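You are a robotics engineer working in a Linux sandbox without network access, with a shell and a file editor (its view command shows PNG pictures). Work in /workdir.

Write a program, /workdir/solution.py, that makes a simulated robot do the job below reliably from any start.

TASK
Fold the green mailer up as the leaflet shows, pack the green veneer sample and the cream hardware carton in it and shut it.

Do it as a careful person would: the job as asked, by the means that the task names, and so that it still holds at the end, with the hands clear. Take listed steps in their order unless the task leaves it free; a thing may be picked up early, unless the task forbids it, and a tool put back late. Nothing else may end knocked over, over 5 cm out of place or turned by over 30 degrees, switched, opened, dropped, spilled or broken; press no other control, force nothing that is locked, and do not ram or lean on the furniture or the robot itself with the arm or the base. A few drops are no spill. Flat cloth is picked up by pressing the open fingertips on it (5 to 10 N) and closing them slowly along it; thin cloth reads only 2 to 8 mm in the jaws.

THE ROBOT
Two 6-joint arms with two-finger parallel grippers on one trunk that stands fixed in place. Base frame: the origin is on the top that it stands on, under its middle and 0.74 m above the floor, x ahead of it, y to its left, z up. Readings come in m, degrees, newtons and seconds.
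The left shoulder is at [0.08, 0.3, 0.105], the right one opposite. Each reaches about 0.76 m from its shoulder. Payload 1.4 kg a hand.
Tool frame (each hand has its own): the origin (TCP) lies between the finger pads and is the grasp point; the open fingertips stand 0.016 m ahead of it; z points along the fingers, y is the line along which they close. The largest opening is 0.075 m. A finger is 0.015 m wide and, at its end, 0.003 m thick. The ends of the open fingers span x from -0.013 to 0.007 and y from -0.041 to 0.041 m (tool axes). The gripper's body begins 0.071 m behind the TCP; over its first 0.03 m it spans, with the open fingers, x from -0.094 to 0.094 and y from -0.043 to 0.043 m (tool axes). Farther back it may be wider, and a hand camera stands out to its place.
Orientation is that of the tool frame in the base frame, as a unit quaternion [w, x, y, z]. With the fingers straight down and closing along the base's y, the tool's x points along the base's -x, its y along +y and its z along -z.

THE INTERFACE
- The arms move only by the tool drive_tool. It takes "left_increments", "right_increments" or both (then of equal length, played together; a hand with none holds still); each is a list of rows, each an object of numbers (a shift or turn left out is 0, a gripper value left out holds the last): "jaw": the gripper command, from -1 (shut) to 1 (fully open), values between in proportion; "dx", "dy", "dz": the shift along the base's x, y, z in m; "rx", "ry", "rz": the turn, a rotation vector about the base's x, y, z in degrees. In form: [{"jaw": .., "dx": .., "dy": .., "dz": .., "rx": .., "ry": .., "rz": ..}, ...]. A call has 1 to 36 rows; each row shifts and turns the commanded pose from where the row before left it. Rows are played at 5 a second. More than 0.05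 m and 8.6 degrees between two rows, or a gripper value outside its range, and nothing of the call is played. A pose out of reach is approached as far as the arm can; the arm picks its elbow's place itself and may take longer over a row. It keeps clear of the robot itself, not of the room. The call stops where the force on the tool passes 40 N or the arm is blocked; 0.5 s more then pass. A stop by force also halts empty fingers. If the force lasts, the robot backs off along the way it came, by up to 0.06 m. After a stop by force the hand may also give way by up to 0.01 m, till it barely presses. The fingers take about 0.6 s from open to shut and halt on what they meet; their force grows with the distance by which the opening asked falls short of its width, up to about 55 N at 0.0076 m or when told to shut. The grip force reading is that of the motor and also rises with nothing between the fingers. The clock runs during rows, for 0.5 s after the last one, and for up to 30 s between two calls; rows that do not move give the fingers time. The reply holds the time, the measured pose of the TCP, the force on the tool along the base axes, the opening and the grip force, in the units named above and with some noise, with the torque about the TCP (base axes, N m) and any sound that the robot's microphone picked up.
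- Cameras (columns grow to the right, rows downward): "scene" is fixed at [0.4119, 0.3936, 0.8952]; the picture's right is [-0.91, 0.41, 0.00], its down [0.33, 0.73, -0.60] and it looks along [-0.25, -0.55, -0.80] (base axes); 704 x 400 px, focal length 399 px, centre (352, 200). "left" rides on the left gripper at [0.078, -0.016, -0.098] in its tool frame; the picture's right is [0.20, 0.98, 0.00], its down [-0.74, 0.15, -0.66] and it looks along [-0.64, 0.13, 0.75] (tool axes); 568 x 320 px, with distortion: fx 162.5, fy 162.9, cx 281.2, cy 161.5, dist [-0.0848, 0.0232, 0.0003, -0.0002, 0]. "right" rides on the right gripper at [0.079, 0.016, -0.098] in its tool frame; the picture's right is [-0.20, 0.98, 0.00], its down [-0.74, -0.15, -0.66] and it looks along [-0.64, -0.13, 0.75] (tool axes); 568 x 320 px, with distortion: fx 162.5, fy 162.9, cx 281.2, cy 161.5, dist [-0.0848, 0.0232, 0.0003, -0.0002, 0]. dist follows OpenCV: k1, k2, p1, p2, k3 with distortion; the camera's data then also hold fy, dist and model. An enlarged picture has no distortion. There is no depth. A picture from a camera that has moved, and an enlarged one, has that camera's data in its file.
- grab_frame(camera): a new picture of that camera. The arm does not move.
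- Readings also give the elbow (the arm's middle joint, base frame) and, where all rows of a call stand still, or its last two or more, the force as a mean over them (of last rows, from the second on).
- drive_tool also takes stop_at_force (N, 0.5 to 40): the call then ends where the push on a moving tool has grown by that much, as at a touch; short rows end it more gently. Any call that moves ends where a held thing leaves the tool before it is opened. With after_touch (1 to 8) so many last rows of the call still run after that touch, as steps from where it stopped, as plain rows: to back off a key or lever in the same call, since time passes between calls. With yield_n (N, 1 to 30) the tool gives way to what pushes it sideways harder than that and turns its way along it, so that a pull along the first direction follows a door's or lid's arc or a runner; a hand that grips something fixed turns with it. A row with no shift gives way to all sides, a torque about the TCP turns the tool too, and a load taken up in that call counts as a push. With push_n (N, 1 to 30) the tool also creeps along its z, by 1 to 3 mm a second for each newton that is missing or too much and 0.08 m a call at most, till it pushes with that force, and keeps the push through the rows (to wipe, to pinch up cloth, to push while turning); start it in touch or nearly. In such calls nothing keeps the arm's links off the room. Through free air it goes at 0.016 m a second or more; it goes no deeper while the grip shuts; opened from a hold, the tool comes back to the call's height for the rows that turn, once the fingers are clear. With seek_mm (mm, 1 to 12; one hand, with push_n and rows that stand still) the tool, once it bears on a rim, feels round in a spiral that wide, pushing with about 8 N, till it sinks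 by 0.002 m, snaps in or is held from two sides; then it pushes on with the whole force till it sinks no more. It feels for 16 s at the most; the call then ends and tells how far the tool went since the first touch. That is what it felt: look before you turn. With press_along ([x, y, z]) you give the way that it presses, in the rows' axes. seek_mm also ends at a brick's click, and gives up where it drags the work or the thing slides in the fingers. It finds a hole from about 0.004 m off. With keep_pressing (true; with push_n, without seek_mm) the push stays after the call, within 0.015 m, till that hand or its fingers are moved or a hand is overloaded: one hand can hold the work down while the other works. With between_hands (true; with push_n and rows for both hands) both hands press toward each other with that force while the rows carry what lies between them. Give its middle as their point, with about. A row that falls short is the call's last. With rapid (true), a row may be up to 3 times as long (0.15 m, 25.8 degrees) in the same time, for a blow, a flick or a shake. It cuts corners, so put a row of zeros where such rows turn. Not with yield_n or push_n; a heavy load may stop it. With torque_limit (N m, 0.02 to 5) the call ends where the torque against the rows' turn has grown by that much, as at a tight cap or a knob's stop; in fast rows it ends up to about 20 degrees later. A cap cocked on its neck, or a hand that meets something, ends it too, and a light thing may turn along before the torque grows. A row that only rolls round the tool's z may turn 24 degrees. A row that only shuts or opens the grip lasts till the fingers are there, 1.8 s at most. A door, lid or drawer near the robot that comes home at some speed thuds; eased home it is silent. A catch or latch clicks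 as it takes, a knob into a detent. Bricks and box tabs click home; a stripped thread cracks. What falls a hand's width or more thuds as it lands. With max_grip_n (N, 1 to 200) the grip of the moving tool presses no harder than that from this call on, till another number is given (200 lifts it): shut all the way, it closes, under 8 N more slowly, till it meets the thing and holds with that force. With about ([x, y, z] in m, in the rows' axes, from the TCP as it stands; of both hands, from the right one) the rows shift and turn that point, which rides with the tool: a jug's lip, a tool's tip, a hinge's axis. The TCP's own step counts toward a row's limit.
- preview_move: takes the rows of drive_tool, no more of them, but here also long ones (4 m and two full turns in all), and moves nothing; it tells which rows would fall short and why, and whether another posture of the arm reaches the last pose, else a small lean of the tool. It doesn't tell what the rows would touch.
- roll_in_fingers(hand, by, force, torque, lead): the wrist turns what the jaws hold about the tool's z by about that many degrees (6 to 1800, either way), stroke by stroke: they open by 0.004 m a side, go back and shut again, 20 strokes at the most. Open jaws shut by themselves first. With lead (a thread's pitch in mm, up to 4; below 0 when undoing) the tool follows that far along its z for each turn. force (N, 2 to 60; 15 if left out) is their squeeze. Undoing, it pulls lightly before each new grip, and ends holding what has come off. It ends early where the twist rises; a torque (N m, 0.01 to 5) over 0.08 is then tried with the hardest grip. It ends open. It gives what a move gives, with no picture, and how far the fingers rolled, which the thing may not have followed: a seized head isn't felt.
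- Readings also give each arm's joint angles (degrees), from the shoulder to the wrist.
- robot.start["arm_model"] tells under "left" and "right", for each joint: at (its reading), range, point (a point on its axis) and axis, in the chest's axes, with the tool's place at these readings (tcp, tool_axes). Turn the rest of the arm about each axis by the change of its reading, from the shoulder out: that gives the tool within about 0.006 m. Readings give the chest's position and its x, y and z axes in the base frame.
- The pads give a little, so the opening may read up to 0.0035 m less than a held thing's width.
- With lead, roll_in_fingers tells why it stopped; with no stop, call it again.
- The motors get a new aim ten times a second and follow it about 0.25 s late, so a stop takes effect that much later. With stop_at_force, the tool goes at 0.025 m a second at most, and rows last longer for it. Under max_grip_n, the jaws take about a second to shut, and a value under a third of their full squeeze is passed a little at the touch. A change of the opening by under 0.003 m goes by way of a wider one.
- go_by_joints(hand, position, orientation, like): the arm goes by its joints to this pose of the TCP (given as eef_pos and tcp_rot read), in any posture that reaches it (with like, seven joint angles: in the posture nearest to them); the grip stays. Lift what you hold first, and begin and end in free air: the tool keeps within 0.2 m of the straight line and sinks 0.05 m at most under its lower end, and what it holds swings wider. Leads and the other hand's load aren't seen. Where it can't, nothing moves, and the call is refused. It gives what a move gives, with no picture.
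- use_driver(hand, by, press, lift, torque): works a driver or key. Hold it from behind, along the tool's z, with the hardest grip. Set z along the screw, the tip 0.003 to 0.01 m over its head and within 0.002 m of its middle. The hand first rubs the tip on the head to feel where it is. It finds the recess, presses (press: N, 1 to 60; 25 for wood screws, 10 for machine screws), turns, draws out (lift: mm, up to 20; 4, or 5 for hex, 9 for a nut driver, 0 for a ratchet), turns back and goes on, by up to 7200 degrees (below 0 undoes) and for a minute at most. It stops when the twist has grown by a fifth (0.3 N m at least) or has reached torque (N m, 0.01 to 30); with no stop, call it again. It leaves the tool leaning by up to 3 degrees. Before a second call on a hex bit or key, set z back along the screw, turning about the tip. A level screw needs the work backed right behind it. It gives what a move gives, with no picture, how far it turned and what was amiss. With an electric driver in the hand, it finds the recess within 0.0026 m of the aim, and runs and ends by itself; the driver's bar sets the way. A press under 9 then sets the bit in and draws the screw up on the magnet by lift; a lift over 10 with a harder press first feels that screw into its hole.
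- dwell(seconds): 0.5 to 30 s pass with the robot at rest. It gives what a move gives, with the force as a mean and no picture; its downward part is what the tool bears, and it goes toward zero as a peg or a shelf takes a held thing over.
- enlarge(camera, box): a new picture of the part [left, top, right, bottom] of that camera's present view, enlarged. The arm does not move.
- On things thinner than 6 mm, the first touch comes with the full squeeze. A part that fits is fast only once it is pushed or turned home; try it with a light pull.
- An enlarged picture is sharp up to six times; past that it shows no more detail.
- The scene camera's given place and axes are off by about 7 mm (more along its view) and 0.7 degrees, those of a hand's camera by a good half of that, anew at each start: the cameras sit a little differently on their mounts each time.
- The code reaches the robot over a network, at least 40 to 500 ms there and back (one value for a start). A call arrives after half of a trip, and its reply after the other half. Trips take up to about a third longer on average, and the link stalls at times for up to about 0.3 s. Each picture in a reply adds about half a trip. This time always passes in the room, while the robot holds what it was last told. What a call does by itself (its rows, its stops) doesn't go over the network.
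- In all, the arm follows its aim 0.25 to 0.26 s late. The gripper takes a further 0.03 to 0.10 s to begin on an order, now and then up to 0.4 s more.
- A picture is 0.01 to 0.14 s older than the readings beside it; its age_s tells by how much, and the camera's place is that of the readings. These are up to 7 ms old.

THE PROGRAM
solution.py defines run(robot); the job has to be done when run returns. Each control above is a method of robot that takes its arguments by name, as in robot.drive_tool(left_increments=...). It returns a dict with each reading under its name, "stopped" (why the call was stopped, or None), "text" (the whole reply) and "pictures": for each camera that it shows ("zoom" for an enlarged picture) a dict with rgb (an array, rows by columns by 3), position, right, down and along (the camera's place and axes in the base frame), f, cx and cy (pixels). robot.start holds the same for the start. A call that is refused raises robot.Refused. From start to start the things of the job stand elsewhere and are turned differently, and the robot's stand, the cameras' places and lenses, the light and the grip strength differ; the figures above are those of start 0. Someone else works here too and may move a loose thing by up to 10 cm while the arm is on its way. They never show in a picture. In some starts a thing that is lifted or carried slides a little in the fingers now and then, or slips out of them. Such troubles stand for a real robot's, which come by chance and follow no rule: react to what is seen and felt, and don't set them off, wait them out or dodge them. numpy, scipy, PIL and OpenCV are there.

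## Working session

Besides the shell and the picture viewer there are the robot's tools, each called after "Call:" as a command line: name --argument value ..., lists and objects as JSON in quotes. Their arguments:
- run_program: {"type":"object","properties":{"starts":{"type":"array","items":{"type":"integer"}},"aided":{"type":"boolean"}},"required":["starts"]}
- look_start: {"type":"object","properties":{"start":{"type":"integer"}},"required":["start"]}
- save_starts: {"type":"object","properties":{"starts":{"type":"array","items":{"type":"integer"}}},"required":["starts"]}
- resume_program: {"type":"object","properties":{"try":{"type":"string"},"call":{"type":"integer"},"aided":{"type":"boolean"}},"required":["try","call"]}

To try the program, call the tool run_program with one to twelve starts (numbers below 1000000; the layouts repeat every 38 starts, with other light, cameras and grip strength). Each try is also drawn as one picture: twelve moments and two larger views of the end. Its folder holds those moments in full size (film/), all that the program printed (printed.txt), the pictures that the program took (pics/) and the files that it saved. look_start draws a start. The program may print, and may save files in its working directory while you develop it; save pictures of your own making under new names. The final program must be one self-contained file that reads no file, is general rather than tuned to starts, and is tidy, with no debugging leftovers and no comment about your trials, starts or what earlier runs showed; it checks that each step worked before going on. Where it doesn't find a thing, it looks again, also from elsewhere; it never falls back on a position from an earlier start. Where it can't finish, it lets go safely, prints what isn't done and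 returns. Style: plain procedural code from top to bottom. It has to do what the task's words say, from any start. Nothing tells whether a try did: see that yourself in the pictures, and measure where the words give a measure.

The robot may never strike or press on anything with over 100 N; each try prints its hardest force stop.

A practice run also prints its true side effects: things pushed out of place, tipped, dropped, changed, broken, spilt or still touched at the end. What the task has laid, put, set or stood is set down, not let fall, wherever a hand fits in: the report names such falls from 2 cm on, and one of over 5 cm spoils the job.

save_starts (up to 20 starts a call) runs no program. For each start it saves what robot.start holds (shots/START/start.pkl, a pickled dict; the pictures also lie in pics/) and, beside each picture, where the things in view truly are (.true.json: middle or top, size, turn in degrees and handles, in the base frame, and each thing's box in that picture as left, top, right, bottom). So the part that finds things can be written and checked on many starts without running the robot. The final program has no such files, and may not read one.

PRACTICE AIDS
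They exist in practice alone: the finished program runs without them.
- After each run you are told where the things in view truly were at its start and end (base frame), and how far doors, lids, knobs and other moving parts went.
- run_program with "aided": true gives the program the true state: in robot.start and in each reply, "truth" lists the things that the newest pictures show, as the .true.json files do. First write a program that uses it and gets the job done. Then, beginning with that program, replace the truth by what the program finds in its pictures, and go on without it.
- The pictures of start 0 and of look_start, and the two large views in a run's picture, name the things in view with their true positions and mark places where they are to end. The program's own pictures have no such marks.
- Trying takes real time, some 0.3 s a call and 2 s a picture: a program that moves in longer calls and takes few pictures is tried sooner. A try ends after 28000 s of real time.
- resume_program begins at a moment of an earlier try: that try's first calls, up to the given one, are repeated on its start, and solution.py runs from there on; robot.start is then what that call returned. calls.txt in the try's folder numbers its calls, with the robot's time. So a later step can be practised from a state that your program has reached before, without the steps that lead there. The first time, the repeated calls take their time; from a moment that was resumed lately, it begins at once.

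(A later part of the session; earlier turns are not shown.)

```bash
cd /workdir && wc src/* && cat src/1_arm* src/2_box* src/3_move*
```

```text
  186  1143  7552 src/1_arm.py
  128   818  6198 src/2_box.py
  198  1083  8843 src/3_move.py
  230  1548 11043 src/4_see.py
  128   978  7648 src/4b_find.py
  222  2102 13276 src/5_folds.py
  129   950  7324 src/6_plan.py
  192  1238 10359 src/7_look.py
  261  1196 11192 src/8_steps.py
  113   646  5495 src/8b_items.py
  101   423  3916 src/9_run.py
 1888 12125 92846 total
"""Fold the green mailer, pack the veneer sample and the hardware carton in it and shut it.

Lengths are in metres and angles in degrees. The mailer's own axes are u (along the front wall),
v (toward the lid) and z; a name that ends in + or - is the panel on that side of u.
"""
import re
from contextlib import suppress
from itertools import product

import cv2
import numpy as np
from scipy.spatial.transform import Rotation

X, Y, Z = np.eye(3)
SIDE = {'left': 1.0, 'right': -1.0}
OTHER = {'left': 'right', 'right': 'left'}
STATE = {}


class Trouble(Exception):
    """A step could not be done."""


# ---------------------------------------------------------------- the arms

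JOINT_LOW = np.array([-148, -88, 24, -88, 2, -118.])
JOINT_HIGH = np.array([173, 118, 175, 88, 178, 118.])
MOTOR_GIVE = np.degrees(1 / np.array([80, 80, 80, 10, 10, 10.]))    # degrees per N m
LINK_GIVE = np.array([0.06, 0.06, 0.04, 0.58, 0.7, 0.7])            # the same, unseen by the motors
TIP = np.array([-0.001, 0, 0.015])
OPEN = 0.075
# An arm's errors: six joint offsets, the camera's shift and turn, the foot's shift and tilt.
ERROR_GUESS = np.r_[np.zeros(16), -1.0]
ERROR_SPREAD = np.r_[1.2, 0.8, 0.8, 2.5, 2.5, 2.5, [0.004] * 3, [0.35] * 3, 0.012, 0.004, 0.003, 0.4, 0.6]


def sin(deg):
    return np.sin(np.radians(deg))


def cos(deg):
    return np.cos(np.radians(deg))


def unit(v):
    return v / np.linalg.norm(v, axis=-1, keepdims=True)


def rot(axis, deg):
    K = np.cross(np.eye(3), unit(np.asarray(axis, float)))
    deg = np.asarray(deg, float)[..., None, None]
    return np.eye(3) + sin(deg) * K + (1 - cos(deg)) * (K @ K)


def turn_of(vector):
    return Rotation.from_rotvec(vector, degrees=True).as_matrix()


def turn_between(R0, R1):
    return Rotation.from_matrix(R1 @ np.swapaxes(R0, -1, -2)).as_rotvec(degrees=True)


def put(points, poses):
    """Points in a thing's own axes, at each of the poses (x, y, yaw)."""
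    x, y, yaw = np.moveaxis(np.asarray(poses, float), -1, 0)[..., None]
    u, v, z = points.T
    return np.stack([x + u * cos(yaw) - v * sin(yaw), y + u * sin(yaw) + v * cos(yaw), z + 0 * x], -1)


def lattice(*ranges):
    return np.stack(np.meshgrid(*ranges, indexing='ij'), -1).reshape(-1, len(ranges))


def foot_of(hand):
    return np.array([0.06, 0.3 * SIDE[hand], 0.105])


def forward(hand, q):
    """The TCP's place and axes, and each joint's place and axis, for one or many postures."""
    s, q = SIDE[hand], np.moveaxis(np.asarray(q, float), -1, 0)
    swing = rot(Z, -s * q[0])
    pitch = swing @ rot(Y, q[1] + q[2] + q[3] - 180)
    lean = pitch @ rot(X, s * (q[4] - 90))
    R = lean @ rot(Z, s * q[5]) * [-1, 1, -1]
    shoulder = foot_of(hand) + swing @ [0.02, 0, 0]
    elbow = shoulder + swing @ rot(Y, q[1]) @ [0, 0, 0.264]
    wrist = elbow + swing @ rot(Y, q[1] + q[2] - 90) @ [0.245, 0, 0.06]
    knuckle = wrist + pitch @ [0, 0, -0.074]
    places = np.stack([shoulder - swing @ [0.02, 0, 0], shoulder, elbow, wrist, knuckle, knuckle], -2)
    axes = np.stack([-s * swing @ Z, swing @ Y, swing @ Y, swing @ Y, s * pitch @ X, s * lean @ Z], -2)
    return knuckle + R @ [0.044, 0, 0.1663], R, places, axes


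def inverse(hand, p, R):
    """The joint angles for a pose of the TCP; out of reach, the elbow's falls below its range."""
    s = SIDE[hand]
    w = p - R @ [0.044, 0, 0.1663] - foot_of(hand)
    swing = np.arctan2(w[..., 1], w[..., 0])
    M = rot(Z, -np.degrees(swing)) @ R * [-1, 1, -1]
    pitch = np.arctan2(M[..., 0, 2], M[..., 2, 2])
    lean = np.arcsin(np.clip(-M[..., 1, 2], -1, 1))
    roll = np.arctan2(M[..., 1, 0], M[..., 1, 1])
    r = np.hypot(w[..., 0], w[..., 1]) - 0.02 + 0.074 * np.sin(pitch)
    z = w[..., 2] + 0.074 * np.cos(pitch)
    upper, fore = 0.264, np.hypot(0.245, 0.06)
    c = (r * r + z * z - upper ** 2 - fore ** 2) / (2 * upper * fore)
    bend = np.arccos(np.clip(c, -1, 1))
    shoulder = np.arctan2(r, z) - np.arctan2(fore * np.sin(bend), upper + fore * np.cos(bend))
    elbow = bend + np.arctan2(0.06, 0.245)
    return np.degrees(np.stack([-s * swing, shoulder, elbow - np.maximum(c - 1, 0),
                                pitch - shoulder - elbow + np.pi, np.pi / 2 + s * lean, s * roll], -1))


def joint_room(q):
    return np.minimum(q - JOINT_LOW, JOINT_HIGH - q).min(-1)


def joint_torques(places, axes, point, force):
    return (np.cross(point[..., None, :] - places, force[..., None, :]) * axes).sum(-1)


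def sag(hand, q):
    """How far the arm's weight bends each joint beyond its reading."""
    p, R, places, axes = forward(hand, q)
    loads = ((1.4, places[..., 1:3, :].mean(-2)), (1.0, places[..., 2:4, :].mean(-2)),
             (0.45, places[..., 4, :] + 0.04 * SIDE[hand] * axes[..., 4, :]),
             (0.4, p + R @ [-0.044, 0, -0.16]), (0.7, p + R @ [-0.035, 0, -0.09]))
    return LINK_GIVE * sum(joint_torques(places, axes, middle, -9.8 * mass * Z) * (np.arange(6) <= link + 1)
                           for link, (mass, middle) in enumerate(loads))


def true_forward(hand, q):
    """Like forward, from the joints' readings to where the arm really is."""
    error, foot = STATE['error'][hand], foot_of(hand)
    tilt, shift = turn_of([*error[15:], 0]), foot + error[12:15]
    p, R, places, axes = forward(hand, q + error[:6] + sag(hand, q))
    return (p - foot) @ tilt.T + shift, tilt @ R, (places - foot) @ tilt.T + shift, axes @ tilt.T


def true_inverse(hand, p, R):
    error, foot = STATE['error'][hand], foot_of(hand)
    tilt = turn_of([*error[15:], 0])
    q = inverse(hand, (p - foot - error[12:15]) @ tilt + foot, tilt.T @ R) - error[:6]
    return q - sag(hand, q)


def read_pose(hand):
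    w, *xyz = STATE['reading'][hand + '_tcp_rot']
    return np.array(STATE['reading'][hand + '_eef_pos'], float), Rotation.from_quat([*xyz, w]).as_matrix()


def joints(hand):
    return inverse(hand, *read_pose(hand))


def opening(hand):
    return STATE['reading'][hand + '_width']


def with_radii(middles, radii):
    return np.concatenate([middles, np.broadcast_to(np.array(radii)[:, None], middles.shape[:-1] + (1,))], -1)


def tool_balls(hand, p, R, width):
    """Balls (x, y, z, radius) that cover the two fingers (4 each), the gripper's body and its camera."""
    w, s = width / 2 + 0.003, SIDE[hand]
    finger = np.array([[-0.002, w, 0.009, 0.007], [-0.011, w, -0.010, 0.018],
                       [-0.02, w, -0.04, 0.027], [-0.068, w, -0.05, 0.027]])
    tool = np.vstack([finger, finger * [1, -1, 1, 1],
                      [[-0.025, 0, -0.085, 0.048], [-0.06, 0, -0.085, 0.048], [-0.044, 0, -0.13, 0.04],
                       [-0.044, 0, -0.166, 0.045], [0.015, 0, -0.13, 0.02], [0.05, -0.01 * s, -0.122, 0.02],
                       [0.083, -0.016 * s, -0.106, 0.024]]])
    return with_radii(p[..., None, :] + tool[:, :3] @ np.swapaxes(R, -1, -2), tool[:, 3])


def arm_balls(hand, q, width):
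    """Balls that cover the hand (the first 15), the upper arm (6) and the forearm."""
    p, R, places, axes = true_forward(hand, q)
    shoulder, elbow, wrist, knuckle = (places[..., j, :] for j in (1, 2, 3, 4))
    bend = elbow + 0.057 * (wrist - elbow) + 0.231 * np.cross(wrist - elbow, axes[..., 2, :])
    links = [shoulder + (elbow - shoulder) * t for t in np.linspace(0, 1, 6)]
    links += [bend + (wrist - bend) * t for t in np.linspace(0.2, 1, 5)] + [knuckle + 0.065 * SIDE[hand] * axes[..., 4, :]]
    radii = [0.065] + [0.045] * 4 + [0.058] + [0.045] * 5 + [0.048]
    return np.concatenate([tool_balls(hand, p, R, width), with_radii(np.stack(links, -2), radii)], -2)


# ---------------------------------------------------------------- the mailer and what stands round it

CARD = 0.003
ITEMS = {'veneer sample': np.array([0.12, 0.052, 0.016]), 'hardware carton': np.array([0.095, 0.048, 0.017])}
POST = np.array([[0, 0, z, 0.05 if z < 0.1 else 0.028] for z in np.arange(0.02, 0.9, 0.03)])


def make_panels():
    """The flat blank: for each panel its parent, a point on its hinge, the hinge's axis and its outline."""
    def strip(u, v0, v1):
        return [(-u, v0), (u, v0), (u, v1), (-u, v1)]
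    tuck = [(-82, 227), (82, 227), (82, 260.3), (79.2, 270.8), (71.5, 278.5), (61, 281.3),
            (-61, 281.3), (-71.5, 278.5), (-79.2, 270.8), (-82, 260.3)]
    ear = [(95.2, 59.6), (143.5, 59.6), (147, 63.2), (147, 99.6), (122, 113.4), (95.2, 115.2)]
    wing = [(87.3, 120.3), (95.6, 121.4), (102, 124), (111, 130), (121, 140.3), (129.5, 152),
            (138, 166.3), (138, 201.8), (87.3, 220.2)]
    table = [('base', None, (0, 0), (1, 0), strip(98.3, -56.5, 56.5)),
             ('front', 'base', (0, -56.5), (-1, 0), strip(95.2, -117.3, -56.5)),
             ('back', 'base', (0, 56.5), (1, 0), strip(95.2, 56.5, 117.5)),
             ('lid', 'back', (0, 117.5), (1, 0), strip(87.3, 117.5, 227)),
             ('tuck', 'lid', (0, 227), (1, 0), tuck)]
    for s, tag in ((1, '+'), (-1, '-')):
        for name, parent, outline in (
                ('outer', 'base', [(98.3, -57.6), (159.7, -57.6), (159.7, 57.6), (98.3, 57.6)]),
                ('top', 'outer' + tag, [(159.7, -53.6), (166.2, -53.6), (166.2, 53.6), (159.7, 53.6)]),
                ('inner', 'top' + tag, [(166.2, -53.3), (224.8, -50.6), (224.8, 50.6), (166.2, 53.3)]),
                ('front ear', 'front', [(u, -v) for u, v in ear[::-1]]),
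                ('back ear', 'back', ear), ('wing', 'lid', wing)):
            hinge = min(u for u, v in outline)
            table.append((name + tag, parent, (s * hinge, 0), (0, -s), [(s * u, v) for u, v in outline][::s]))
    panels = {}
    for name, parent, hinge, axis, outline in table:
        outline = np.array(outline) / 1000
        normals = unit(np.roll(outline, -1, 0) - outline) @ [[0, -1], [1, 0]]
        panels[name] = dict(parent=parent, hinge=np.array([*hinge, 1.5]) / 1000, axis=np.array([*axis, 0.]),
                            outline=outline, normals=normals, limits=(normals * outline).sum(1))
    return panels


PANELS = make_panels()
NAMES = list(PANELS)
POSE = ('x', 'y', 'yaw')
FLAT = dict({name: 0.0 for name in NAMES[1:]}, x=0.0, y=0.0, yaw=0.0)


def lying_at(pose, box):
    return dict(box, x=pose[0], y=pose[1], yaw=pose[2])


def panel_frames(box):
    """Where each panel is: the turn and shift from the flat blank's axes to the base frame."""
    frames = {'base': (rot(Z, box['yaw']), np.array([box['x'], box['y'], 0]))}
    for name in NAMES[1:]:
        panel = PANELS[name]
        R, t = frames[panel['parent']]
        turn = rot(panel['axis'], box[name])
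        frames[name] = (R @ turn, t + R @ (panel['hinge'] - turn @ panel['hinge']))
    return frames


def beyond_outline(name, points):
    return (points[..., :2] @ PANELS[name]['normals'].T - PANELS[name]['limits']).max(-1)


def card_distance(frames, points, names=NAMES):
    distance = np.inf
    for name in names:
        flat = (points - frames[name][1]) @ frames[name][0]
        distance = np.minimum(distance, np.hypot(np.maximum(beyond_outline(name, flat), 0), flat[..., 2] - CARD / 2))
    return distance - CARD / 2


def ball_gap(balls, others):
    """The least gap between each set of balls and the others."""
    c, o = balls[..., :3], np.swapaxes(others, -1, -2)
    squares = (c * c).sum(-1)[..., None] - 2 * c @ o[..., :3, :] + (o[..., :3, :] ** 2).sum(-2, keepdims=True)
    return (np.sqrt(np.maximum(squares, 0)) - balls[..., 3:] - o[..., 3:, :]).min((-1, -2), initial=1)


def from_leaflet(points):
    """The points along the leaflet's foot edge, behind that edge and above the table."""
    x, y, yaw = STATE['leaflet']
    return np.moveaxis((points - [x, y, 0]) @ rot(Z, yaw), -1, 0)


def leaflet_distance(points):
    """The distance to the leaflet and to the wall behind it."""
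    a, b, z = from_leaflet(points)
    beyond = np.array([z * cos(63) - b * sin(63), abs(a) - 0.21, z - 0.265])
    return np.minimum(np.hypot(np.maximum(beyond[::2].max(0), 0), np.maximum(beyond[1], 0)) + np.minimum(beyond.max(0), 0), 0.28 - b)


def on_table(points):
    """How far the points lie within the part of the table that is sure to be there; the leaflet stands at its back middle."""
    a, b, _ = from_leaflet(points)
    return np.min([0.53 - abs(a), b + 0.47 - 0.06 * abs(a), 0.15 - b], 0)


def item_balls():
    """Balls that cover the items that lie on the table."""
    spots = lattice([-0.4, -0.13, 0.13, 0.4], [-0.27, 0.27], [0.2])
    return np.vstack([np.zeros((0, 4))] + [with_radii(put(spots * ITEMS[name], pose), [0.018] * 8) for name, pose in STATE['items'].items()])


def arm_gaps(hand, q, width, box=None, other=None):
    """The gaps between the arm and itself, the post, the things, and if given the mailer's panels and the other arm."""
    balls = arm_balls(hand, q, width)
    c, r = balls[..., :3], balls[..., 3]
    own = np.linalg.norm(c[..., :15, None, :] - c[..., None, 15:20, :], axis=-1)
    foot = [[*foot_of(hand)[:2], 0.03, 0.045]]
    ahead = ((c[..., 11, :] - foot_of(hand)) * rot(Z, -SIDE[hand] * q[..., 0])[..., 0]).sum(-1)
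    gaps = [(own - r[..., :15, None] - r[..., None, 15:20]).min((-1, -2)) + 0.01,
            ball_gap(balls[..., :15, :], np.array(foot)), ahead - 0.04,
            ball_gap(np.delete(balls, 15, -2), np.vstack([POST, item_balls()])),
            (c[..., 2] - r)[..., 10:].min(-1), (leaflet_distance(c) - r).min(-1) - 0.008]
    if box is not None:
        frames = panel_frames(box)
        gaps += [np.delete(card_distance(frames, c, [name]) - r, 15, -1).min(-1) for name in NAMES]
        gaps.append((c[..., 2] - r).min(-1) - 0.012)
    if other is not None:
        gaps.append(ball_gap(balls, other) - 0.005)
    return np.stack(gaps, -1)


def arm_room(hand, q, width, box=None, other=None):
    return arm_gaps(hand, q, width, box, other).min(-1)


# ---------------------------------------------------------------- moving

def tool_axes(along, camera_side):
    """The tool's axes from the way its fingers point and the side that its camera is on."""
    z = unit(np.asarray(along, float))
    x = unit(camera_side - z * (z @ camera_side))
    return np.column_stack([x, np.cross(z, x), z])


def leaning(to_u, to_v, camera):
    """The axes of a tool that points down, its camera at that heading, with its body leant over."""
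    return turn_of([-to_v, to_u, 0]) @ tool_axes(-Z, rot(Z, camera)[:, 0])


def step(point, R, width, finger=0, force=(0, 0, 0), pace=0.03):
    """A waypoint with the fingertips' middle, or the tip of finger 1 or -1, at the point, pressing with the force."""
    at = TIP + finger * width / 2 * Y
    return dict(p=np.asarray(point, float) - R @ at, R=R, width=width, at=at, force=np.asarray(force, float), pace=pace)


def backed_off(way, distance, direction=None):
    """The waypoint drawn back along the fingers, or moved in the given direction, without its force."""
    direction = -way['R'][:, 2] if direction is None else direction
    return dict(way, p=way['p'] + distance * direction, force=np.zeros(3))


def placed(ways, R, t):
    return [dict(way, p=t + R @ way['p'], R=R @ way['R'], force=R @ way['force']) for way in ways]


def box_pose():
    return np.array([STATE['box'][key] for key in POSE])


def at_pose(ways, pose):
    return placed(ways, rot(Z, pose[2]), np.array([*pose[:2], 0]))


def on_box(ways):
    return at_pose(ways, box_pose())


def mirrored(ways, side):
    """The waypoints for the mailer's + side, turned into those for the given side."""
    M = np.array([side, 1, 1.])
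    return [dict(way, p=way['p'] * M, R=M[:, None] * way['R'] * [1, side, 1], at=way['at'] * [1, side, 1],
                 force=way['force'] * M) for way in ways]


def between(a, b, share):
    way = {key: a[key] + (b[key] - a[key]) * share for key in ('p', 'width', 'at', 'force', 'pace')}
    return dict(way, R=turn_of(turn_between(a['R'], b['R']) * share) @ a['R'])


def pressing(hand, q, at, force):
    """The joint commands that make the force: the soft joints are aimed past their places."""
    p, R, places, axes = true_forward(hand, q)
    return q + (MOTOR_GIVE + LINK_GIVE) * joint_torques(places, axes, p + (R @ at[..., None])[..., 0], force)


def postures(hand, ways):
    p, R, at, force = (np.array([way[key] for way in ways]) for key in ('p', 'R', 'at', 'force'))
    return pressing(hand, true_inverse(hand, p, R), at, force)


def way_at(hand, q, width=OPEN):
    p, R = true_forward(hand, q)[:2]
    return step(p + R @ TIP, R, width)


def take_pose(hand):
    """Take the pose where the hand stands as the one last commanded."""
    STATE['command'][hand] = joints(hand)
    STATE['way'][hand] = way_at(hand, joints(hand), opening(hand))


def settle(hand):
    """Command the hand's pose outright, so that the next shifts start from a known pose."""
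    p, R = forward(hand, STATE['command'][hand])[:2]
    x, y, z, w = Rotation.from_matrix(R).as_quat()
    STATE['reading'] = STATE['robot'].go_by_joints(hand=hand, position=p.tolist(), orientation=[w, x, y, z],
                                                   like=np.insert(STATE['command'][hand], 2, 0).tolist())


def stand_still():
    STATE['grips'] = {}
    for hand in SIDE:
        take_pose(hand)
        settle(hand)


def rows_for(hand, q, widths):
    p, R = forward(hand, np.vstack([STATE['command'][hand], q]))[:2]
    numbers = np.c_[np.diff(p, axis=0), turn_between(R[:-1], R[1:]), np.clip(np.array(widths) / OPEN * 2 - 1, -1, 1)]
    return [dict(zip(('dx', 'dy', 'dz', 'rx', 'ry', 'rz', 'jaw'), row)) for row in numbers.tolist()]


def play(tracks, **options):
    """Send each hand's postures and openings, one a row. Card that gives way in the jaws does not end the move."""
    for hand, (q, widths) in tracks.items():
        if joint_room(q[-1]) < 0 or joint_room(q).min() < min(0, joint_room(STATE['command'][hand])) - 0.5:
            raise Trouble('the %s arm cannot reach a pose' % hand)
    done, count = 0, len(q)
    while done < count:
        rows = {hand + '_increments': rows_for(hand, q[done:done + 36], widths[done:done + 36]) for hand, (q, widths) in tracks.items()}
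        reply = STATE['reading'] = STATE['robot'].drive_tool(**rows, **options)
        STATE['clicks'] += reply['text'].count('click')
        gave_way = re.search(r'row (\d+).*held thing left', reply['stopped'] or '')
        slipped = any(opening(hand) < least for hand, least in STATE['grips'].items())
        if slipped or reply['stopped'] and not gave_way or 'out of reach' in reply['text']:
            stand_still()
            raise Trouble('the load has slipped out of the jaws' if slipped else 'a move was cut short')
        done = min(count, done + (int(gave_way[1]) if gave_way else 36))
        for hand, (q, widths) in tracks.items():
            STATE['command'][hand] = q[done - 1]
        if gave_way:
            for hand in SIDE:
                settle(hand)


def move_hands(paths, rest=0, **options):
    """Take the hands through their waypoints together, on straight lines."""
    fine = {hand: [STATE['way'][hand]] for hand in paths}
    for goals in zip(*paths.values()):
        legs = [(hand, fine[hand][-1], goal) for hand, goal in zip(paths, goals)]
        count = max(max(np.linalg.norm(b['p'] - a['p']), np.linalg.norm(turn_between(a['R'], b['R'])) / 250,
                        abs(b['width'] - a['width'])) / b['pace'] + np.linalg.norm(b['force'] - a['force']) / 5
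                    for _, a, b in legs)
        for hand, a, b in legs:
            fine[hand] += [between(a, b, share) for share in np.linspace(0, 1, int(count + 0.99) + 1)[1:-1]] + [b]
    fine = {hand: ways[1:] + ways[-1:] * rest for hand, ways in fine.items()}
    play({hand: (postures(hand, ways), [way['width'] for way in ways]) for hand, ways in fine.items()}, **options)
    for hand, ways in fine.items():
        STATE['way'][hand] = ways[-1]


def move(hand, ways, rest=0, **options):
    move_hands({hand: ways}, rest, **options)


def route(hand, goal, width):
    """Postures that lead through free air to the goal, or None."""
    start, other = STATE['command'][hand], arm_balls(OTHER[hand], joints(OTHER[hand]), OPEN)

    def gaps(q):
        return arm_gaps(hand, q, width, STATE['box'], other)
    first, last = np.minimum(gaps(np.array([start, goal])) - 0.002, 0.02)

    def free(q):
        away = [abs(q - end).max(-1, keepdims=True) * 0.0006 for end in (start, goal)]
        return (gaps(q) > np.minimum(0.02, np.minimum(first + away[0], last + away[1]))).all((0, -1))
    if free(np.linspace(start, goal, 50)):
        return [start, goal]
    rng = np.random.default_rng(0)
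    for spread in (10, 15, 20, 25, 30, 40, 50):
        ends = np.linspace(start, goal, 9)[rng.integers(0, 4, (150, 2)) + [0, 5]]
        bends = np.clip(ends + spread * (rng.normal(size=(150, 1, 6)) + 0.5 * rng.normal(size=ends.shape)),
                        JOINT_LOW + 4, JOINT_HIGH - 4)
        tries = np.concatenate([0 * bends[:, :1] + start, bends, 0 * bends[:, :1] + goal], 1)
        for count in (2, 7):
            tries = tries[free(np.linspace(tries[:, :-1], tries[:, 1:], count)).all(1)]
        for corners in tries[np.argsort(abs(np.diff(tries, axis=1)).max(2).sum(1))]:
            if free(np.linspace(corners[:-1], corners[1:], 40)).all():
                return list(corners)
    return None


def travel(hand, way):
    """Go through free air to the waypoint."""
    corners = route(hand, postures(hand, [way])[0], way['width'])
    if corners is None:
        raise Trouble('the %s arm finds no free way' % hand)
    q = np.vstack([np.linspace(a, b, 100) for a, b in zip(corners, corners[1:])])
    p, R = forward(hand, q)[:2]
    effort = np.max([np.linalg.norm(np.diff(p, axis=0), axis=1) / 0.04, abs(np.diff(q, axis=0)).max(1) / 9,
                     np.linalg.norm(turn_between(R[:-1], R[1:]), axis=1) / 8], 0)
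    effort = np.r_[0, np.cumsum(effort)]
    marks = np.linspace(0, effort[-1], int(effort[-1]) + 2)[1:]
    q = np.column_stack([np.interp(marks, effort, column) for column in q.T])
    play({hand: (q, np.where(marks < marks[-1] / 3, min(way['width'], STATE['way'][hand]['width']), way['width']))})
    STATE['way'][hand] = way


def visit(hand, ways, **options):
    travel(hand, ways[0])
    move(hand, ways[1:], **options)


def let_go(hand):
    """Open the fingers a little and draw them back."""
    take_pose(hand)
    way = dict(STATE['way'][hand], width=min(OPEN, opening(hand) + 0.02))
    for distance in (0.07, 0.04, 0.02, 0):
        away = backed_off(way, distance, unit(Z - 2 * way['R'][:, 2]))
        if joint_room(postures(hand, [away])[0]) > 0:
            return move(hand, [way, way, away])
```

```bash
cd /workdir && cat src/4_see* src/4b_find*
```

```text
# ---------------------------------------------------------------- seeing

def rim_samples(step=0.005):
    rows = []
    for k, name in enumerate(NAMES):
        outline = PANELS[name]['outline']
        for a, b in zip(outline, np.roll(outline, -1, 0)):
            length = np.linalg.norm(b - a)
            n = max(1, int(length / step))
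            for t in (np.arange(n) + 0.5) / n:
                p = a + (b - a) * t
                if not (name == 'front' and abs(p[0]) < 0.013 and p[1] < -0.1):
                    rows.append([k, *p, *(b - a) / length])
    return np.array(rows)


RIM = rim_samples()


def rim_points(frames):
    R, t = (np.array([frames[name][j] for name in NAMES])[RIM[:, 0].astype(int)] for j in (0, 1))
    return t + np.einsum('nij,nj->ni', R[:, :, :2], RIM[:, 1:3]) + R[:, :, 2] * CARD / 2


def project(cam, points):
    d = (points - cam['p']) @ cam['R']
    z = np.maximum(d[..., 2], 1e-3)
    x, y = d[..., 0] / z, d[..., 1] / z
    k1, k2, p1, p2, k3 = cam['dist']
    r2 = np.minimum(x * x + y * y, 8)
    g = 1 + r2 * (k1 + r2 * (k2 + r2 * k3))
    return np.stack([cam['cx'] + cam['fx'] * (x * g + 2 * p1 * x * y + p2 * (r2 + 2 * x * x)),
                     cam['cy'] + cam['fy'] * (y * g + 2 * p2 * x * y + p1 * (r2 + 2 * y * y))], -1)


def camera_of(picture):
    rgb = cv2.GaussianBlur(picture['rgb'].astype(np.float32), (0, 0), 0.7)
    return dict(rgb=rgb, p=np.array(picture['position'], float),
                R=np.column_stack([picture['right'], picture['down'], picture['along']]),
                fx=picture['f'], fy=picture.get('fy', picture['f']), cx=picture['cx'] - 0.5, cy=picture['cy'] - 0.5,
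                dist=picture.get('dist', [0] * 5))


def panel_hits(frames, eye, points):
    """For each panel and each ray from the eye through a point: where it is hit (1 = at the point)."""
    hits = np.full((len(NAMES), len(points)), np.inf)
    for k, name in enumerate(NAMES):
        R, t = frames[name]
        o, d = (eye - t) @ R, (points - eye) @ R
        s = ((CARD if o[2] > 0 else 0) - o[2]) / (d[:, 2] + 1e-12)
        p = o[:2] + s[:, None] * d[:, :2]
        hits[k] = np.where((beyond_outline(name, p) < 0.0005) & (s > 0), s, np.inf)
    return hits


def hidden_by(spheres, eye, points):
    ray = points - eye
    length = np.linalg.norm(ray, axis=1)
    c = spheres[:, :3] - eye
    along = np.clip(ray @ c.T / length[:, None], 0, length[:, None])
    miss = (c * c).sum(1) - 2 * along * (ray @ c.T) / length[:, None] + along ** 2
    return ((miss < spheres[:, 3] ** 2) & ((c * c).sum(1) > (spheres[:, 3] + 0.03) ** 2)).any(1)


def sample(image, uv):
    uv = uv.astype(np.float32)
    return cv2.remap(image, uv[..., 0], uv[..., 1], cv2.INTER_LINEAR, borderMode=cv2.BORDER_REPLICATE)


def greenness(rgb):
    return (rgb[..., 1] - rgb[..., 0]) / (rgb[..., 1] + rgb[..., 0] + 12)


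def outline_in_view(frames, cam):
    """The points of the box's silhouette that the camera sees, with their normals in the picture."""
    k = RIM[:, 0].astype(int)
    R = np.array([frames[n][0] for n in NAMES])[k]
    t = np.array([frames[n][1] for n in NAMES])[k]
    facing = ((cam['p'] - t) * R[:, :, 2]).sum(1) > CARD / 2
    P = t + np.einsum('nij,nj->ni', R, np.c_[RIM[:, 1:3], facing * CARD])
    along = np.einsum('nij,nj->ni', R[:, :, :2], RIM[:, 3:5]) * np.where(facing, 1, -1)[:, None]
    ray = P - cam['p']
    uv = project(cam, P)
    tangent = project(cam, P + 0.001 * along) - uv
    normal = np.c_[-tangent[:, 1], tangent[:, 0]] / (np.linalg.norm(tangent, axis=1)[:, None] + 1e-9)
    height, width = cam['rgb'].shape[:2]
    ok = (ray @ cam['R'][:, 2] > 0.02) & (uv > 4).all(1) & (uv < (width - 5, height - 5)).all(1)
    ok &= (abs((unit(ray) * R[:, :, 2]).sum(1)) > 0.12) & ~hidden_by(cam['robot'], cam['p'], P)
    for out in (0.0012, 0.003 + 3 / cam['fx'] * ray @ cam['R'][:, 2:]):
        ok[ok] = np.isinf(panel_hits(frames, cam['p'], (P + out * unit(np.cross(ray, along)))[ok])).all(0)
    return k[ok], P[ok], uv[ok], normal[ok]


def edge_offsets(cam, uv, normal, reach):
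    """How far along each normal the green ends, in pixels; nan where it does not."""
    t = np.arange(-reach - 3, reach + 3.1, 0.5)
    rgb = sample(cam['rgb'], uv[:, None] + t[None, :, None] * normal[:, None])
    green, excess = greenness(rgb), rgb[..., 1] - rgb[..., 0]
    drop = excess[:, 3:-7] - excess[:, 7:-3]
    real = (green[:, :-10] > 0.09) & (green[:, 10:] < 0.06)
    real[:, 1:-1] &= (drop[:, 1:-1] >= drop[:, 2:]) & (drop[:, 1:-1] >= drop[:, :-2])
    real &= drop > 0.35 * (excess[:, :-10] - excess[:, 10:])
    real[:, [0, -1]] = False
    t = t[5:-5]
    best = np.clip(np.where(real, -abs(t), -1e9).argmax(1), 1, len(t) - 2)
    i = np.arange(len(uv))
    a, b, c = drop[i, best - 1], drop[i, best], drop[i, best + 1]
    return np.where(real[i, best], t[best] + 0.25 * (a - c) / np.minimum(a - 2 * b + c, -1e-6), np.nan)


def ancestors(name):
    return [] if name is None else [name] + ancestors(PANELS[name]['parent'])


MOVED_BY = {n: np.array([n in ancestors(m) for m in NAMES]) for n in NAMES}


def edge_motion(frames, cam, names, k, P, uv, normal):
    """How the outline moves along its normals in the picture with each named value, and with the camera's shift and turn."""
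    grad = np.stack([((project(cam, P + 1e-4 * e) - uv) * normal).sum(1) * 1e4 for e in np.eye(3)], 1)
    J = np.zeros((len(k), len(names)))
    for i, name in enumerate(names):
        if name in 'xy':
            J[:, i] = grad[:, 'xy'.index(name)]
            continue
        R, t = frames.get(name, frames['base'])
        axis, at = (Z, t) if name == 'yaw' else (R @ PANELS[name]['axis'], t + R @ PANELS[name]['hinge'])
        J[:, i] = np.radians((np.cross(axis, P - at) * grad).sum(1)) * MOVED_BY.get(name, MOVED_BY['base'])[k]
    return J, -np.c_[grad, np.radians(np.cross(P - cam['pivot'], grad))]


def slack(cam, points):
    """How far (pixels) the outline may be off at the points, since the card is thick and not quite flat."""
    return np.hypot(0.8, 0.001 * cam['fx'] / ((points - cam['p']) @ cam['R'][:, 2]))


def fit_box(box, cams, free, reaches=(24, 16, 10, 6, 4, 3, 3)):
    """Adjust the values named in free (name -> how far it may be off), and each camera, to the pictures."""
    box, cams, names = dict(box), [dict(c) for c in cams], list(free)
    sigma = np.r_[[free[n] for n in names], np.ravel([c['sigma'] for c in cams])]
    total = np.zeros(len(sigma))
    for reach in reaches:
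        frames = panel_frames(box)
        rows, offsets = [np.zeros((0, len(sigma)))], [np.zeros(0)]
        for j, cam in enumerate(cams):
            k, P, uv, normal = outline_in_view(frames, cam)
            off = edge_offsets(cam, uv, normal, reach) if len(k) else np.zeros(0)
            cam['misses'] = off / slack(cam, P)
            J = np.zeros((len(k), len(sigma)))
            J[:, :len(names)], J[:, len(names) + 6 * j:][:, :6] = edge_motion(frames, cam, names, k, P, uv, normal)
            rows.append((J / slack(cam, P)[:, None])[np.isfinite(off)])
            offsets.append(cam['misses'][np.isfinite(off)])
        J, off = np.vstack(rows) * sigma, np.concatenate(offsets)
        step = np.zeros(len(sigma))
        for scale in (reach / 2, reach / 3, reach / 5, reach / 5):
            w = 0.25 / (1 + ((off - J @ step) / max(scale, 0.6)) ** 2) ** 2 / max(1, reach / 4) ** 2
            H = J.T @ (J * w[:, None]) + np.eye(len(sigma))
            step = np.linalg.solve(H, J.T @ (w * off) - total)
        total += step
        step = step * sigma
        for name, d in zip(names, step):
            box[name] += d
        for cam, d in zip(cams, step[len(names):].reshape(-1, 6)):
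            turn = turn_of(d[3:])
            cam['p'], cam['R'] = cam['pivot'] + d[:3] + turn @ (cam['p'] - cam['pivot']), turn @ cam['R']
            cam['pivot'] = cam['pivot'] + d[:3]
    return box, cams, np.linalg.inv(H) * np.outer(sigma, sigma)


def hand_camera(cam):
    """Set a hand's camera where the arm's errors, as far as they are known, put it."""
    error = STATE['error'][cam['name']]
    p, R = true_forward(cam['name'], cam['q'])[:2]
    return dict(cam, p=p + R @ (cam['mount'][0] + error[6:9]), R=R @ turn_of(error[9:12]) @ cam['mount'][1], pivot=p)


def view_of(name, picture):
    """A picture with its camera's corrected place, and the balls of the robot that may hide things in it."""
    cam = dict(camera_of(picture), name=name, sigma=[0.002 if name == 'scene' else 0.0008] * 3 + [0.15] * 3,
               robot=np.vstack([POST] + [arm_balls(hand, joints(hand), opening(hand)) for hand in SIDE]))
    if name == 'scene':
        p, R = STATE.setdefault('scene', (cam['p'], cam['R']))
        return dict(cam, p=p, R=R, pivot=p)
    p, R = read_pose(name)
    mount = STATE['mount'].setdefault(name, ((cam['p'] - p) @ R, Rotation.from_matrix(R.T @ cam['R']).as_matrix()))
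    return hand_camera(dict(cam, q=joints(name), mount=mount))


def snap(name):
    return view_of(name, STATE['robot'].grab_frame(camera=name)['pictures'][name])


def agreement(cams):
    """The share of the expected outline that was found in the pictures."""
    misses = np.concatenate([cam['misses'] for cam in cams])
    return (abs(misses) < 1.2).sum() / (len(misses) + 10)


def solve_errors(sightings, places):
    """Find both arms' errors, and the mailer's places, from where the hands' cameras saw it."""
    hands = list(SIDE)
    spread = np.r_[ERROR_SPREAD, ERROR_SPREAD, [0.03, 0.03, 5] * len(places)]
    guess = np.r_[ERROR_GUESS, ERROR_GUESS, np.ravel(places)]
    values = np.r_[STATE['error'][hands[0]], STATE['error'][hands[1]], np.ravel(places)]
    for round_ in range(6):
        H, g = np.diag(spread ** -2.0), (guess - values) / spread ** 2
        for cam, k, seen_p, seen_R, doubt in sightings:
            x, y, yaw = values[34 + 3 * k:][:3]
            now, middle = hand_camera(cam), np.array([x, y, 0])
            p, R, joint_places, axes = true_forward(cam['name'], cam['q'])
            turn = rot(Z, yaw) @ seen_R @ now['R'].T
            miss = np.r_[middle + rot(Z, yaw) @ seen_p + turn @ (p - now['p']) - p, turn_between(np.eye(3), turn)]

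            def turning(about, at):
                return np.c_[np.radians(np.cross(about, p - at)), about].T
            J = np.zeros((6, len(values)))
            J[:, 17 * hands.index(cam['name']):][:, :17] = np.c_[
                turning(axes, joint_places), np.r_[R, 0 * R], turning(R.T, now['p']), np.eye(6, 3),
                turning(np.eye(2, 3), foot_of(cam['name']))]
            J[:, 34 + 3 * k:][:, :3] = -np.c_[np.eye(6, 2), turning(Z[None], middle)]
            weight = np.linalg.inv(doubt + np.diag([0.0005] * 3 + [0.1] * 3) ** 2)
            if round_ > 1:
                weight /= 1 + miss @ weight @ miss / 12
            H += J.T @ weight @ J
            g += J.T @ weight @ miss
        values = values + np.linalg.solve(H, g)
        STATE['error'] = {hands[0]: values[:17], hands[1]: values[17:34]}
    return values[34:].reshape(-1, 3)


# ---------------------------------------------------------------- finding things

def rays(cam, uv):
    K = np.array([[cam['fx'], 0, cam['cx']], [0, cam['fy'], cam['cy']], [0, 0, 1]])
    flat = cv2.undistortPoints(uv.astype(float)[:, None], K, np.array(cam['dist'], float))[:, 0]
    return np.c_[flat, np.ones(len(flat))] @ cam['R'].T


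def clear_view(cam):
    """A picture that is 1 where the robot does not hide the view and 0 elsewhere."""
    height, width = cam['rgb'].shape[:2]
    rows, columns = np.arange(1.5, height, 4), np.arange(1.5, width, 4)
    ray = rays(cam, lattice(rows, columns)[:, ::-1])
    ends = cam['p'] + ray * (cam['p'][2] / np.maximum(-ray[:, 2:], 0.05))
    clear = ~hidden_by(cam['robot'], cam['p'], ends).reshape(len(rows), -1)
    clear[[0, -1]] = clear[:, [0, -1]] = False
    return cv2.resize(clear.astype(np.float32), (width, height), interpolation=cv2.INTER_NEAREST)


def best_pose(score, poses, steps, tries=12):
    """The pose that scores highest, and its score: the best of the given ones are refined in ever smaller steps."""
    scores = np.concatenate([score(part) for part in np.array_split(poses, len(poses) // 5000 + 1)])
    poses = poses[np.argsort(-scores)[:tries]]
    for share in (0.7, 0.5, 0.35, 0.25, 0.15, 0.1, 0.05):
        near = poses[:, None] + share * np.array(steps) * lattice(*[(0, -1, 1)] * 3)
        scores = score(near.reshape(-1, 3)).reshape(len(poses), -1)
        poses = near[np.arange(len(poses)), scores.argmax(1)]
    return poses[scores.max(1).argmax()], scores.max()


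def green_pattern(cam, green, plain, threshold):
    """A score for poses, up to 1 where the first points fall on green and the others do not."""
    image = cv2.GaussianBlur(np.tanh((greenness(cam['rgb']) - threshold) / 0.05) * clear_view(cam), (0, 0), 1)
    points, weights = np.vstack([green, plain]), np.repeat([0.5 / len(green), -0.5 / len(plain)], [len(green), len(plain)])
    return lambda poses: sample(image, project(cam, put(points, poses))) @ weights


def find_blank(cam):
    spots = lattice(np.arange(-0.245, 0.25, 0.035), np.arange(-0.14, 0.32, 0.035), [CARD])
    distance = card_distance(panel_frames(FLAT), spots)
    score = green_pattern(cam, spots[distance < 0.001], spots[abs(distance - 0.02) < 0.017], 0.09)
    places = lattice(np.arange(-0.1, 0.7, 0.025), np.arange(-0.7, 0.7, 0.025), [0])
    near = cv2.dilate(greenness(cam['rgb']), np.ones((41, 41)))
    places = places[sample(near, project(cam, places[None]))[0] > 0.09]
    return best_pose(score, (places[:, None] + lattice([0], [0], range(-180, 180, 10))).reshape(-1, 3), (0.025, 0.025, 10))


def find_leaflet(cam, blank):
    """The leaflet faces the blank and is known by its nine green drawings. Its pose is that of its foot edge; it leans back toward v."""
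    def on_board(spots):
        return np.array(spots) / 1000 @ [[1, 0, 0], [0, cos(63), sin(63)]]
    drawings = [(-153, 214), (-52, 225), (50, 222), (149, 225), (-156, 130), (-51, 133), (48, 138), (-100, 50), (102, 46)]
    paper = [(-102, 245), (0, 240), (100, 240), (-102, 135), (-7, 145), (115, 135), (170, 135), (-15, 48), (20, 48), (-180, 48),
             (185, 48), (-175, 180), (-85, 182), (50, 182), (150, 175), (-185, 85), (0, 90), (150, 100), (50, 280), (180, 280)]
    score = green_pattern(cam, on_board(drawings), on_board(paper), np.median(greenness(cam['rgb'])) + 0.055)
    yaws = lattice(blank[:1], blank[1:2], range(-180, 180, 6))
    poses = put(lattice(np.arange(-0.25, 0.25, 0.015), np.arange(0.18, 0.5, 0.015), [0]), yaws) + yaws[:, None] * Z
    return best_pose(score, poses.reshape(-1, 3), (0.015, 0.015, 6))


def match_green(box, cams, names, far=False):
    """Change the named values till the mailer covers the green in the pictures best; it may have moved far."""
    views = []
    for cam in cams:
        scale = min(1, 300 * np.linalg.norm(cam['p'] - [box['x'], box['y'], 0]) / cam['fx'])
        green = np.tanh((greenness(cam['rgb']) - 0.085) / 0.04) * clear_view(cam)
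        if STATE['packed']:
            contents = project(cam, put(lattice([-0.08, 0.08], [-0.045, 0.045], [0.015, 0.04]), box_pose()))
            cv2.fillConvexPoly(green, cv2.convexHull(contents.astype(np.int32)), 0)
        views.append((cam, scale, cv2.resize(green, None, fx=scale, fy=scale, interpolation=cv2.INTER_AREA)))
    splits = np.flatnonzero(np.diff(RIM[:, 0])) + 1

    def cover(trial):
        points, total = rim_points(panel_frames(trial)), 0
        for cam, scale, green in views:
            shape = np.zeros(green.shape, np.uint8)
            for outline in np.split(np.clip((project(cam, points) + 0.5) * scale * 8 - 4, -2e4, 2e4).astype(np.int32), splits):
                cv2.fillPoly(shape, [outline], 1, shift=3)
            total += green[shape > 0].sum()
        return total - 0.25 * sum(abs(trial[name] - box[name]) * (1000 if name in 'xy' else 1) for name in box)
    shifts = lattice(*[np.arange(-6, 7) * 0.02] * 2, range(-30, 31, 15)) if far else [0 * Z]
    best = max((lying_at(shift + [box[name] for name in POSE], box) for shift in shifts), key=cover)
    for size in (4, 2, 2, 1):
        for name in names:
            values = best[name] + size * (0.0025 if name in 'xy' else 1.5) * np.arange(-3, 4)
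            if name in PANELS and size > 1:
                values = np.r_[best[name], 0:115:8]
            best = max((dict(best, **{name: value}) for value in values), key=cover)
    return best


def find_item(cam, name, spots):
    """The item's pose near one of the spots, known by the four edges of its top and by its colour; None if it is not there."""
    if not len(spots):
        return None
    size, image = ITEMS[name], np.log(cam['rgb'] + 15)
    normals = np.array([X, Y, -X, -Y])[:, None]
    rim = (normals / 2 + np.cross(Z, normals) * np.linspace(-0.42, 0.42, 7)[:, None] + Z) * size
    slope = np.linalg.norm(np.gradient(image, axis=(0, 1)), axis=(0, 3))
    busy = np.log(cv2.GaussianBlur(np.minimum(slope, 0.1), (0, 0), 1.5) + 0.005)

    def at(picture, points, poses):
        values = sample(picture, project(cam, put(points.reshape(-1, 3), poses)))
        return values.reshape(len(poses), 4, 7, -1).mean(2)

    def outlined(poses):
        edge, inside, around = (np.sort(at(busy, points, poses)[..., 0], 1) for points in (rim, rim * [0.5, 0.4, 1], rim + 0.025 * normals))
        return 0.8 * edge @ [0.4, 0.3, 0.2, 0.1] + 0.2 * inside.mean(1) - around @ [0.3, 0.3, 0.3, 0.1]

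    def tinted(poses):
        around = at(image, rim + 0.025 * normals, poses)
        ground = np.median(around, 1, keepdims=True)
        even = np.sort(abs(around - ground).max(2), 1)[:, 2] < 0.35
        r, g, b = (at(image, rim * [0.6, 0.6, 1], poses) - ground).T
        if name == 'veneer sample':
            return even & ((g - r).mean(0) > 0.1) & ((b - r).mean(0) > 0.7 * (g - r).mean(0))
        return even & (abs(g - r).max(0) < 0.09) & (abs(r - 0.2).max(0) < 0.35)

    def edges(poses):
        contrast = np.linalg.norm(at(image, rim + 0.0016 * normals, poses) - at(image, rim - 0.0016 * normals, poses), axis=2)
        return np.log(np.minimum(np.sort(contrast, 1), 0.4) + 0.01) @ [0.4, 0.3, 0.2, 0.1]
    poses = (spots[:, None] * [1, 1, 0] + lattice([0, 0.01], [0, 0.01], range(0, 180, 15))).reshape(-1, 3)
    pose, plainness = best_pose(lambda poses: outlined(poses) + 3 * tinted(poses) - 3, poses, (0.01, 0.01, 15), 40)
    poses = pose + lattice(*[np.arange(-5, 6)] * 3) * [0.002, 0.002, 2]
    pose = best_pose(lambda poses: edges(poses) + 2 * outlined(poses), poses, (0.002, 0.002, 2))[0]
    return pose if plainness + edges(pose[None])[0] > -1.1 else None
```

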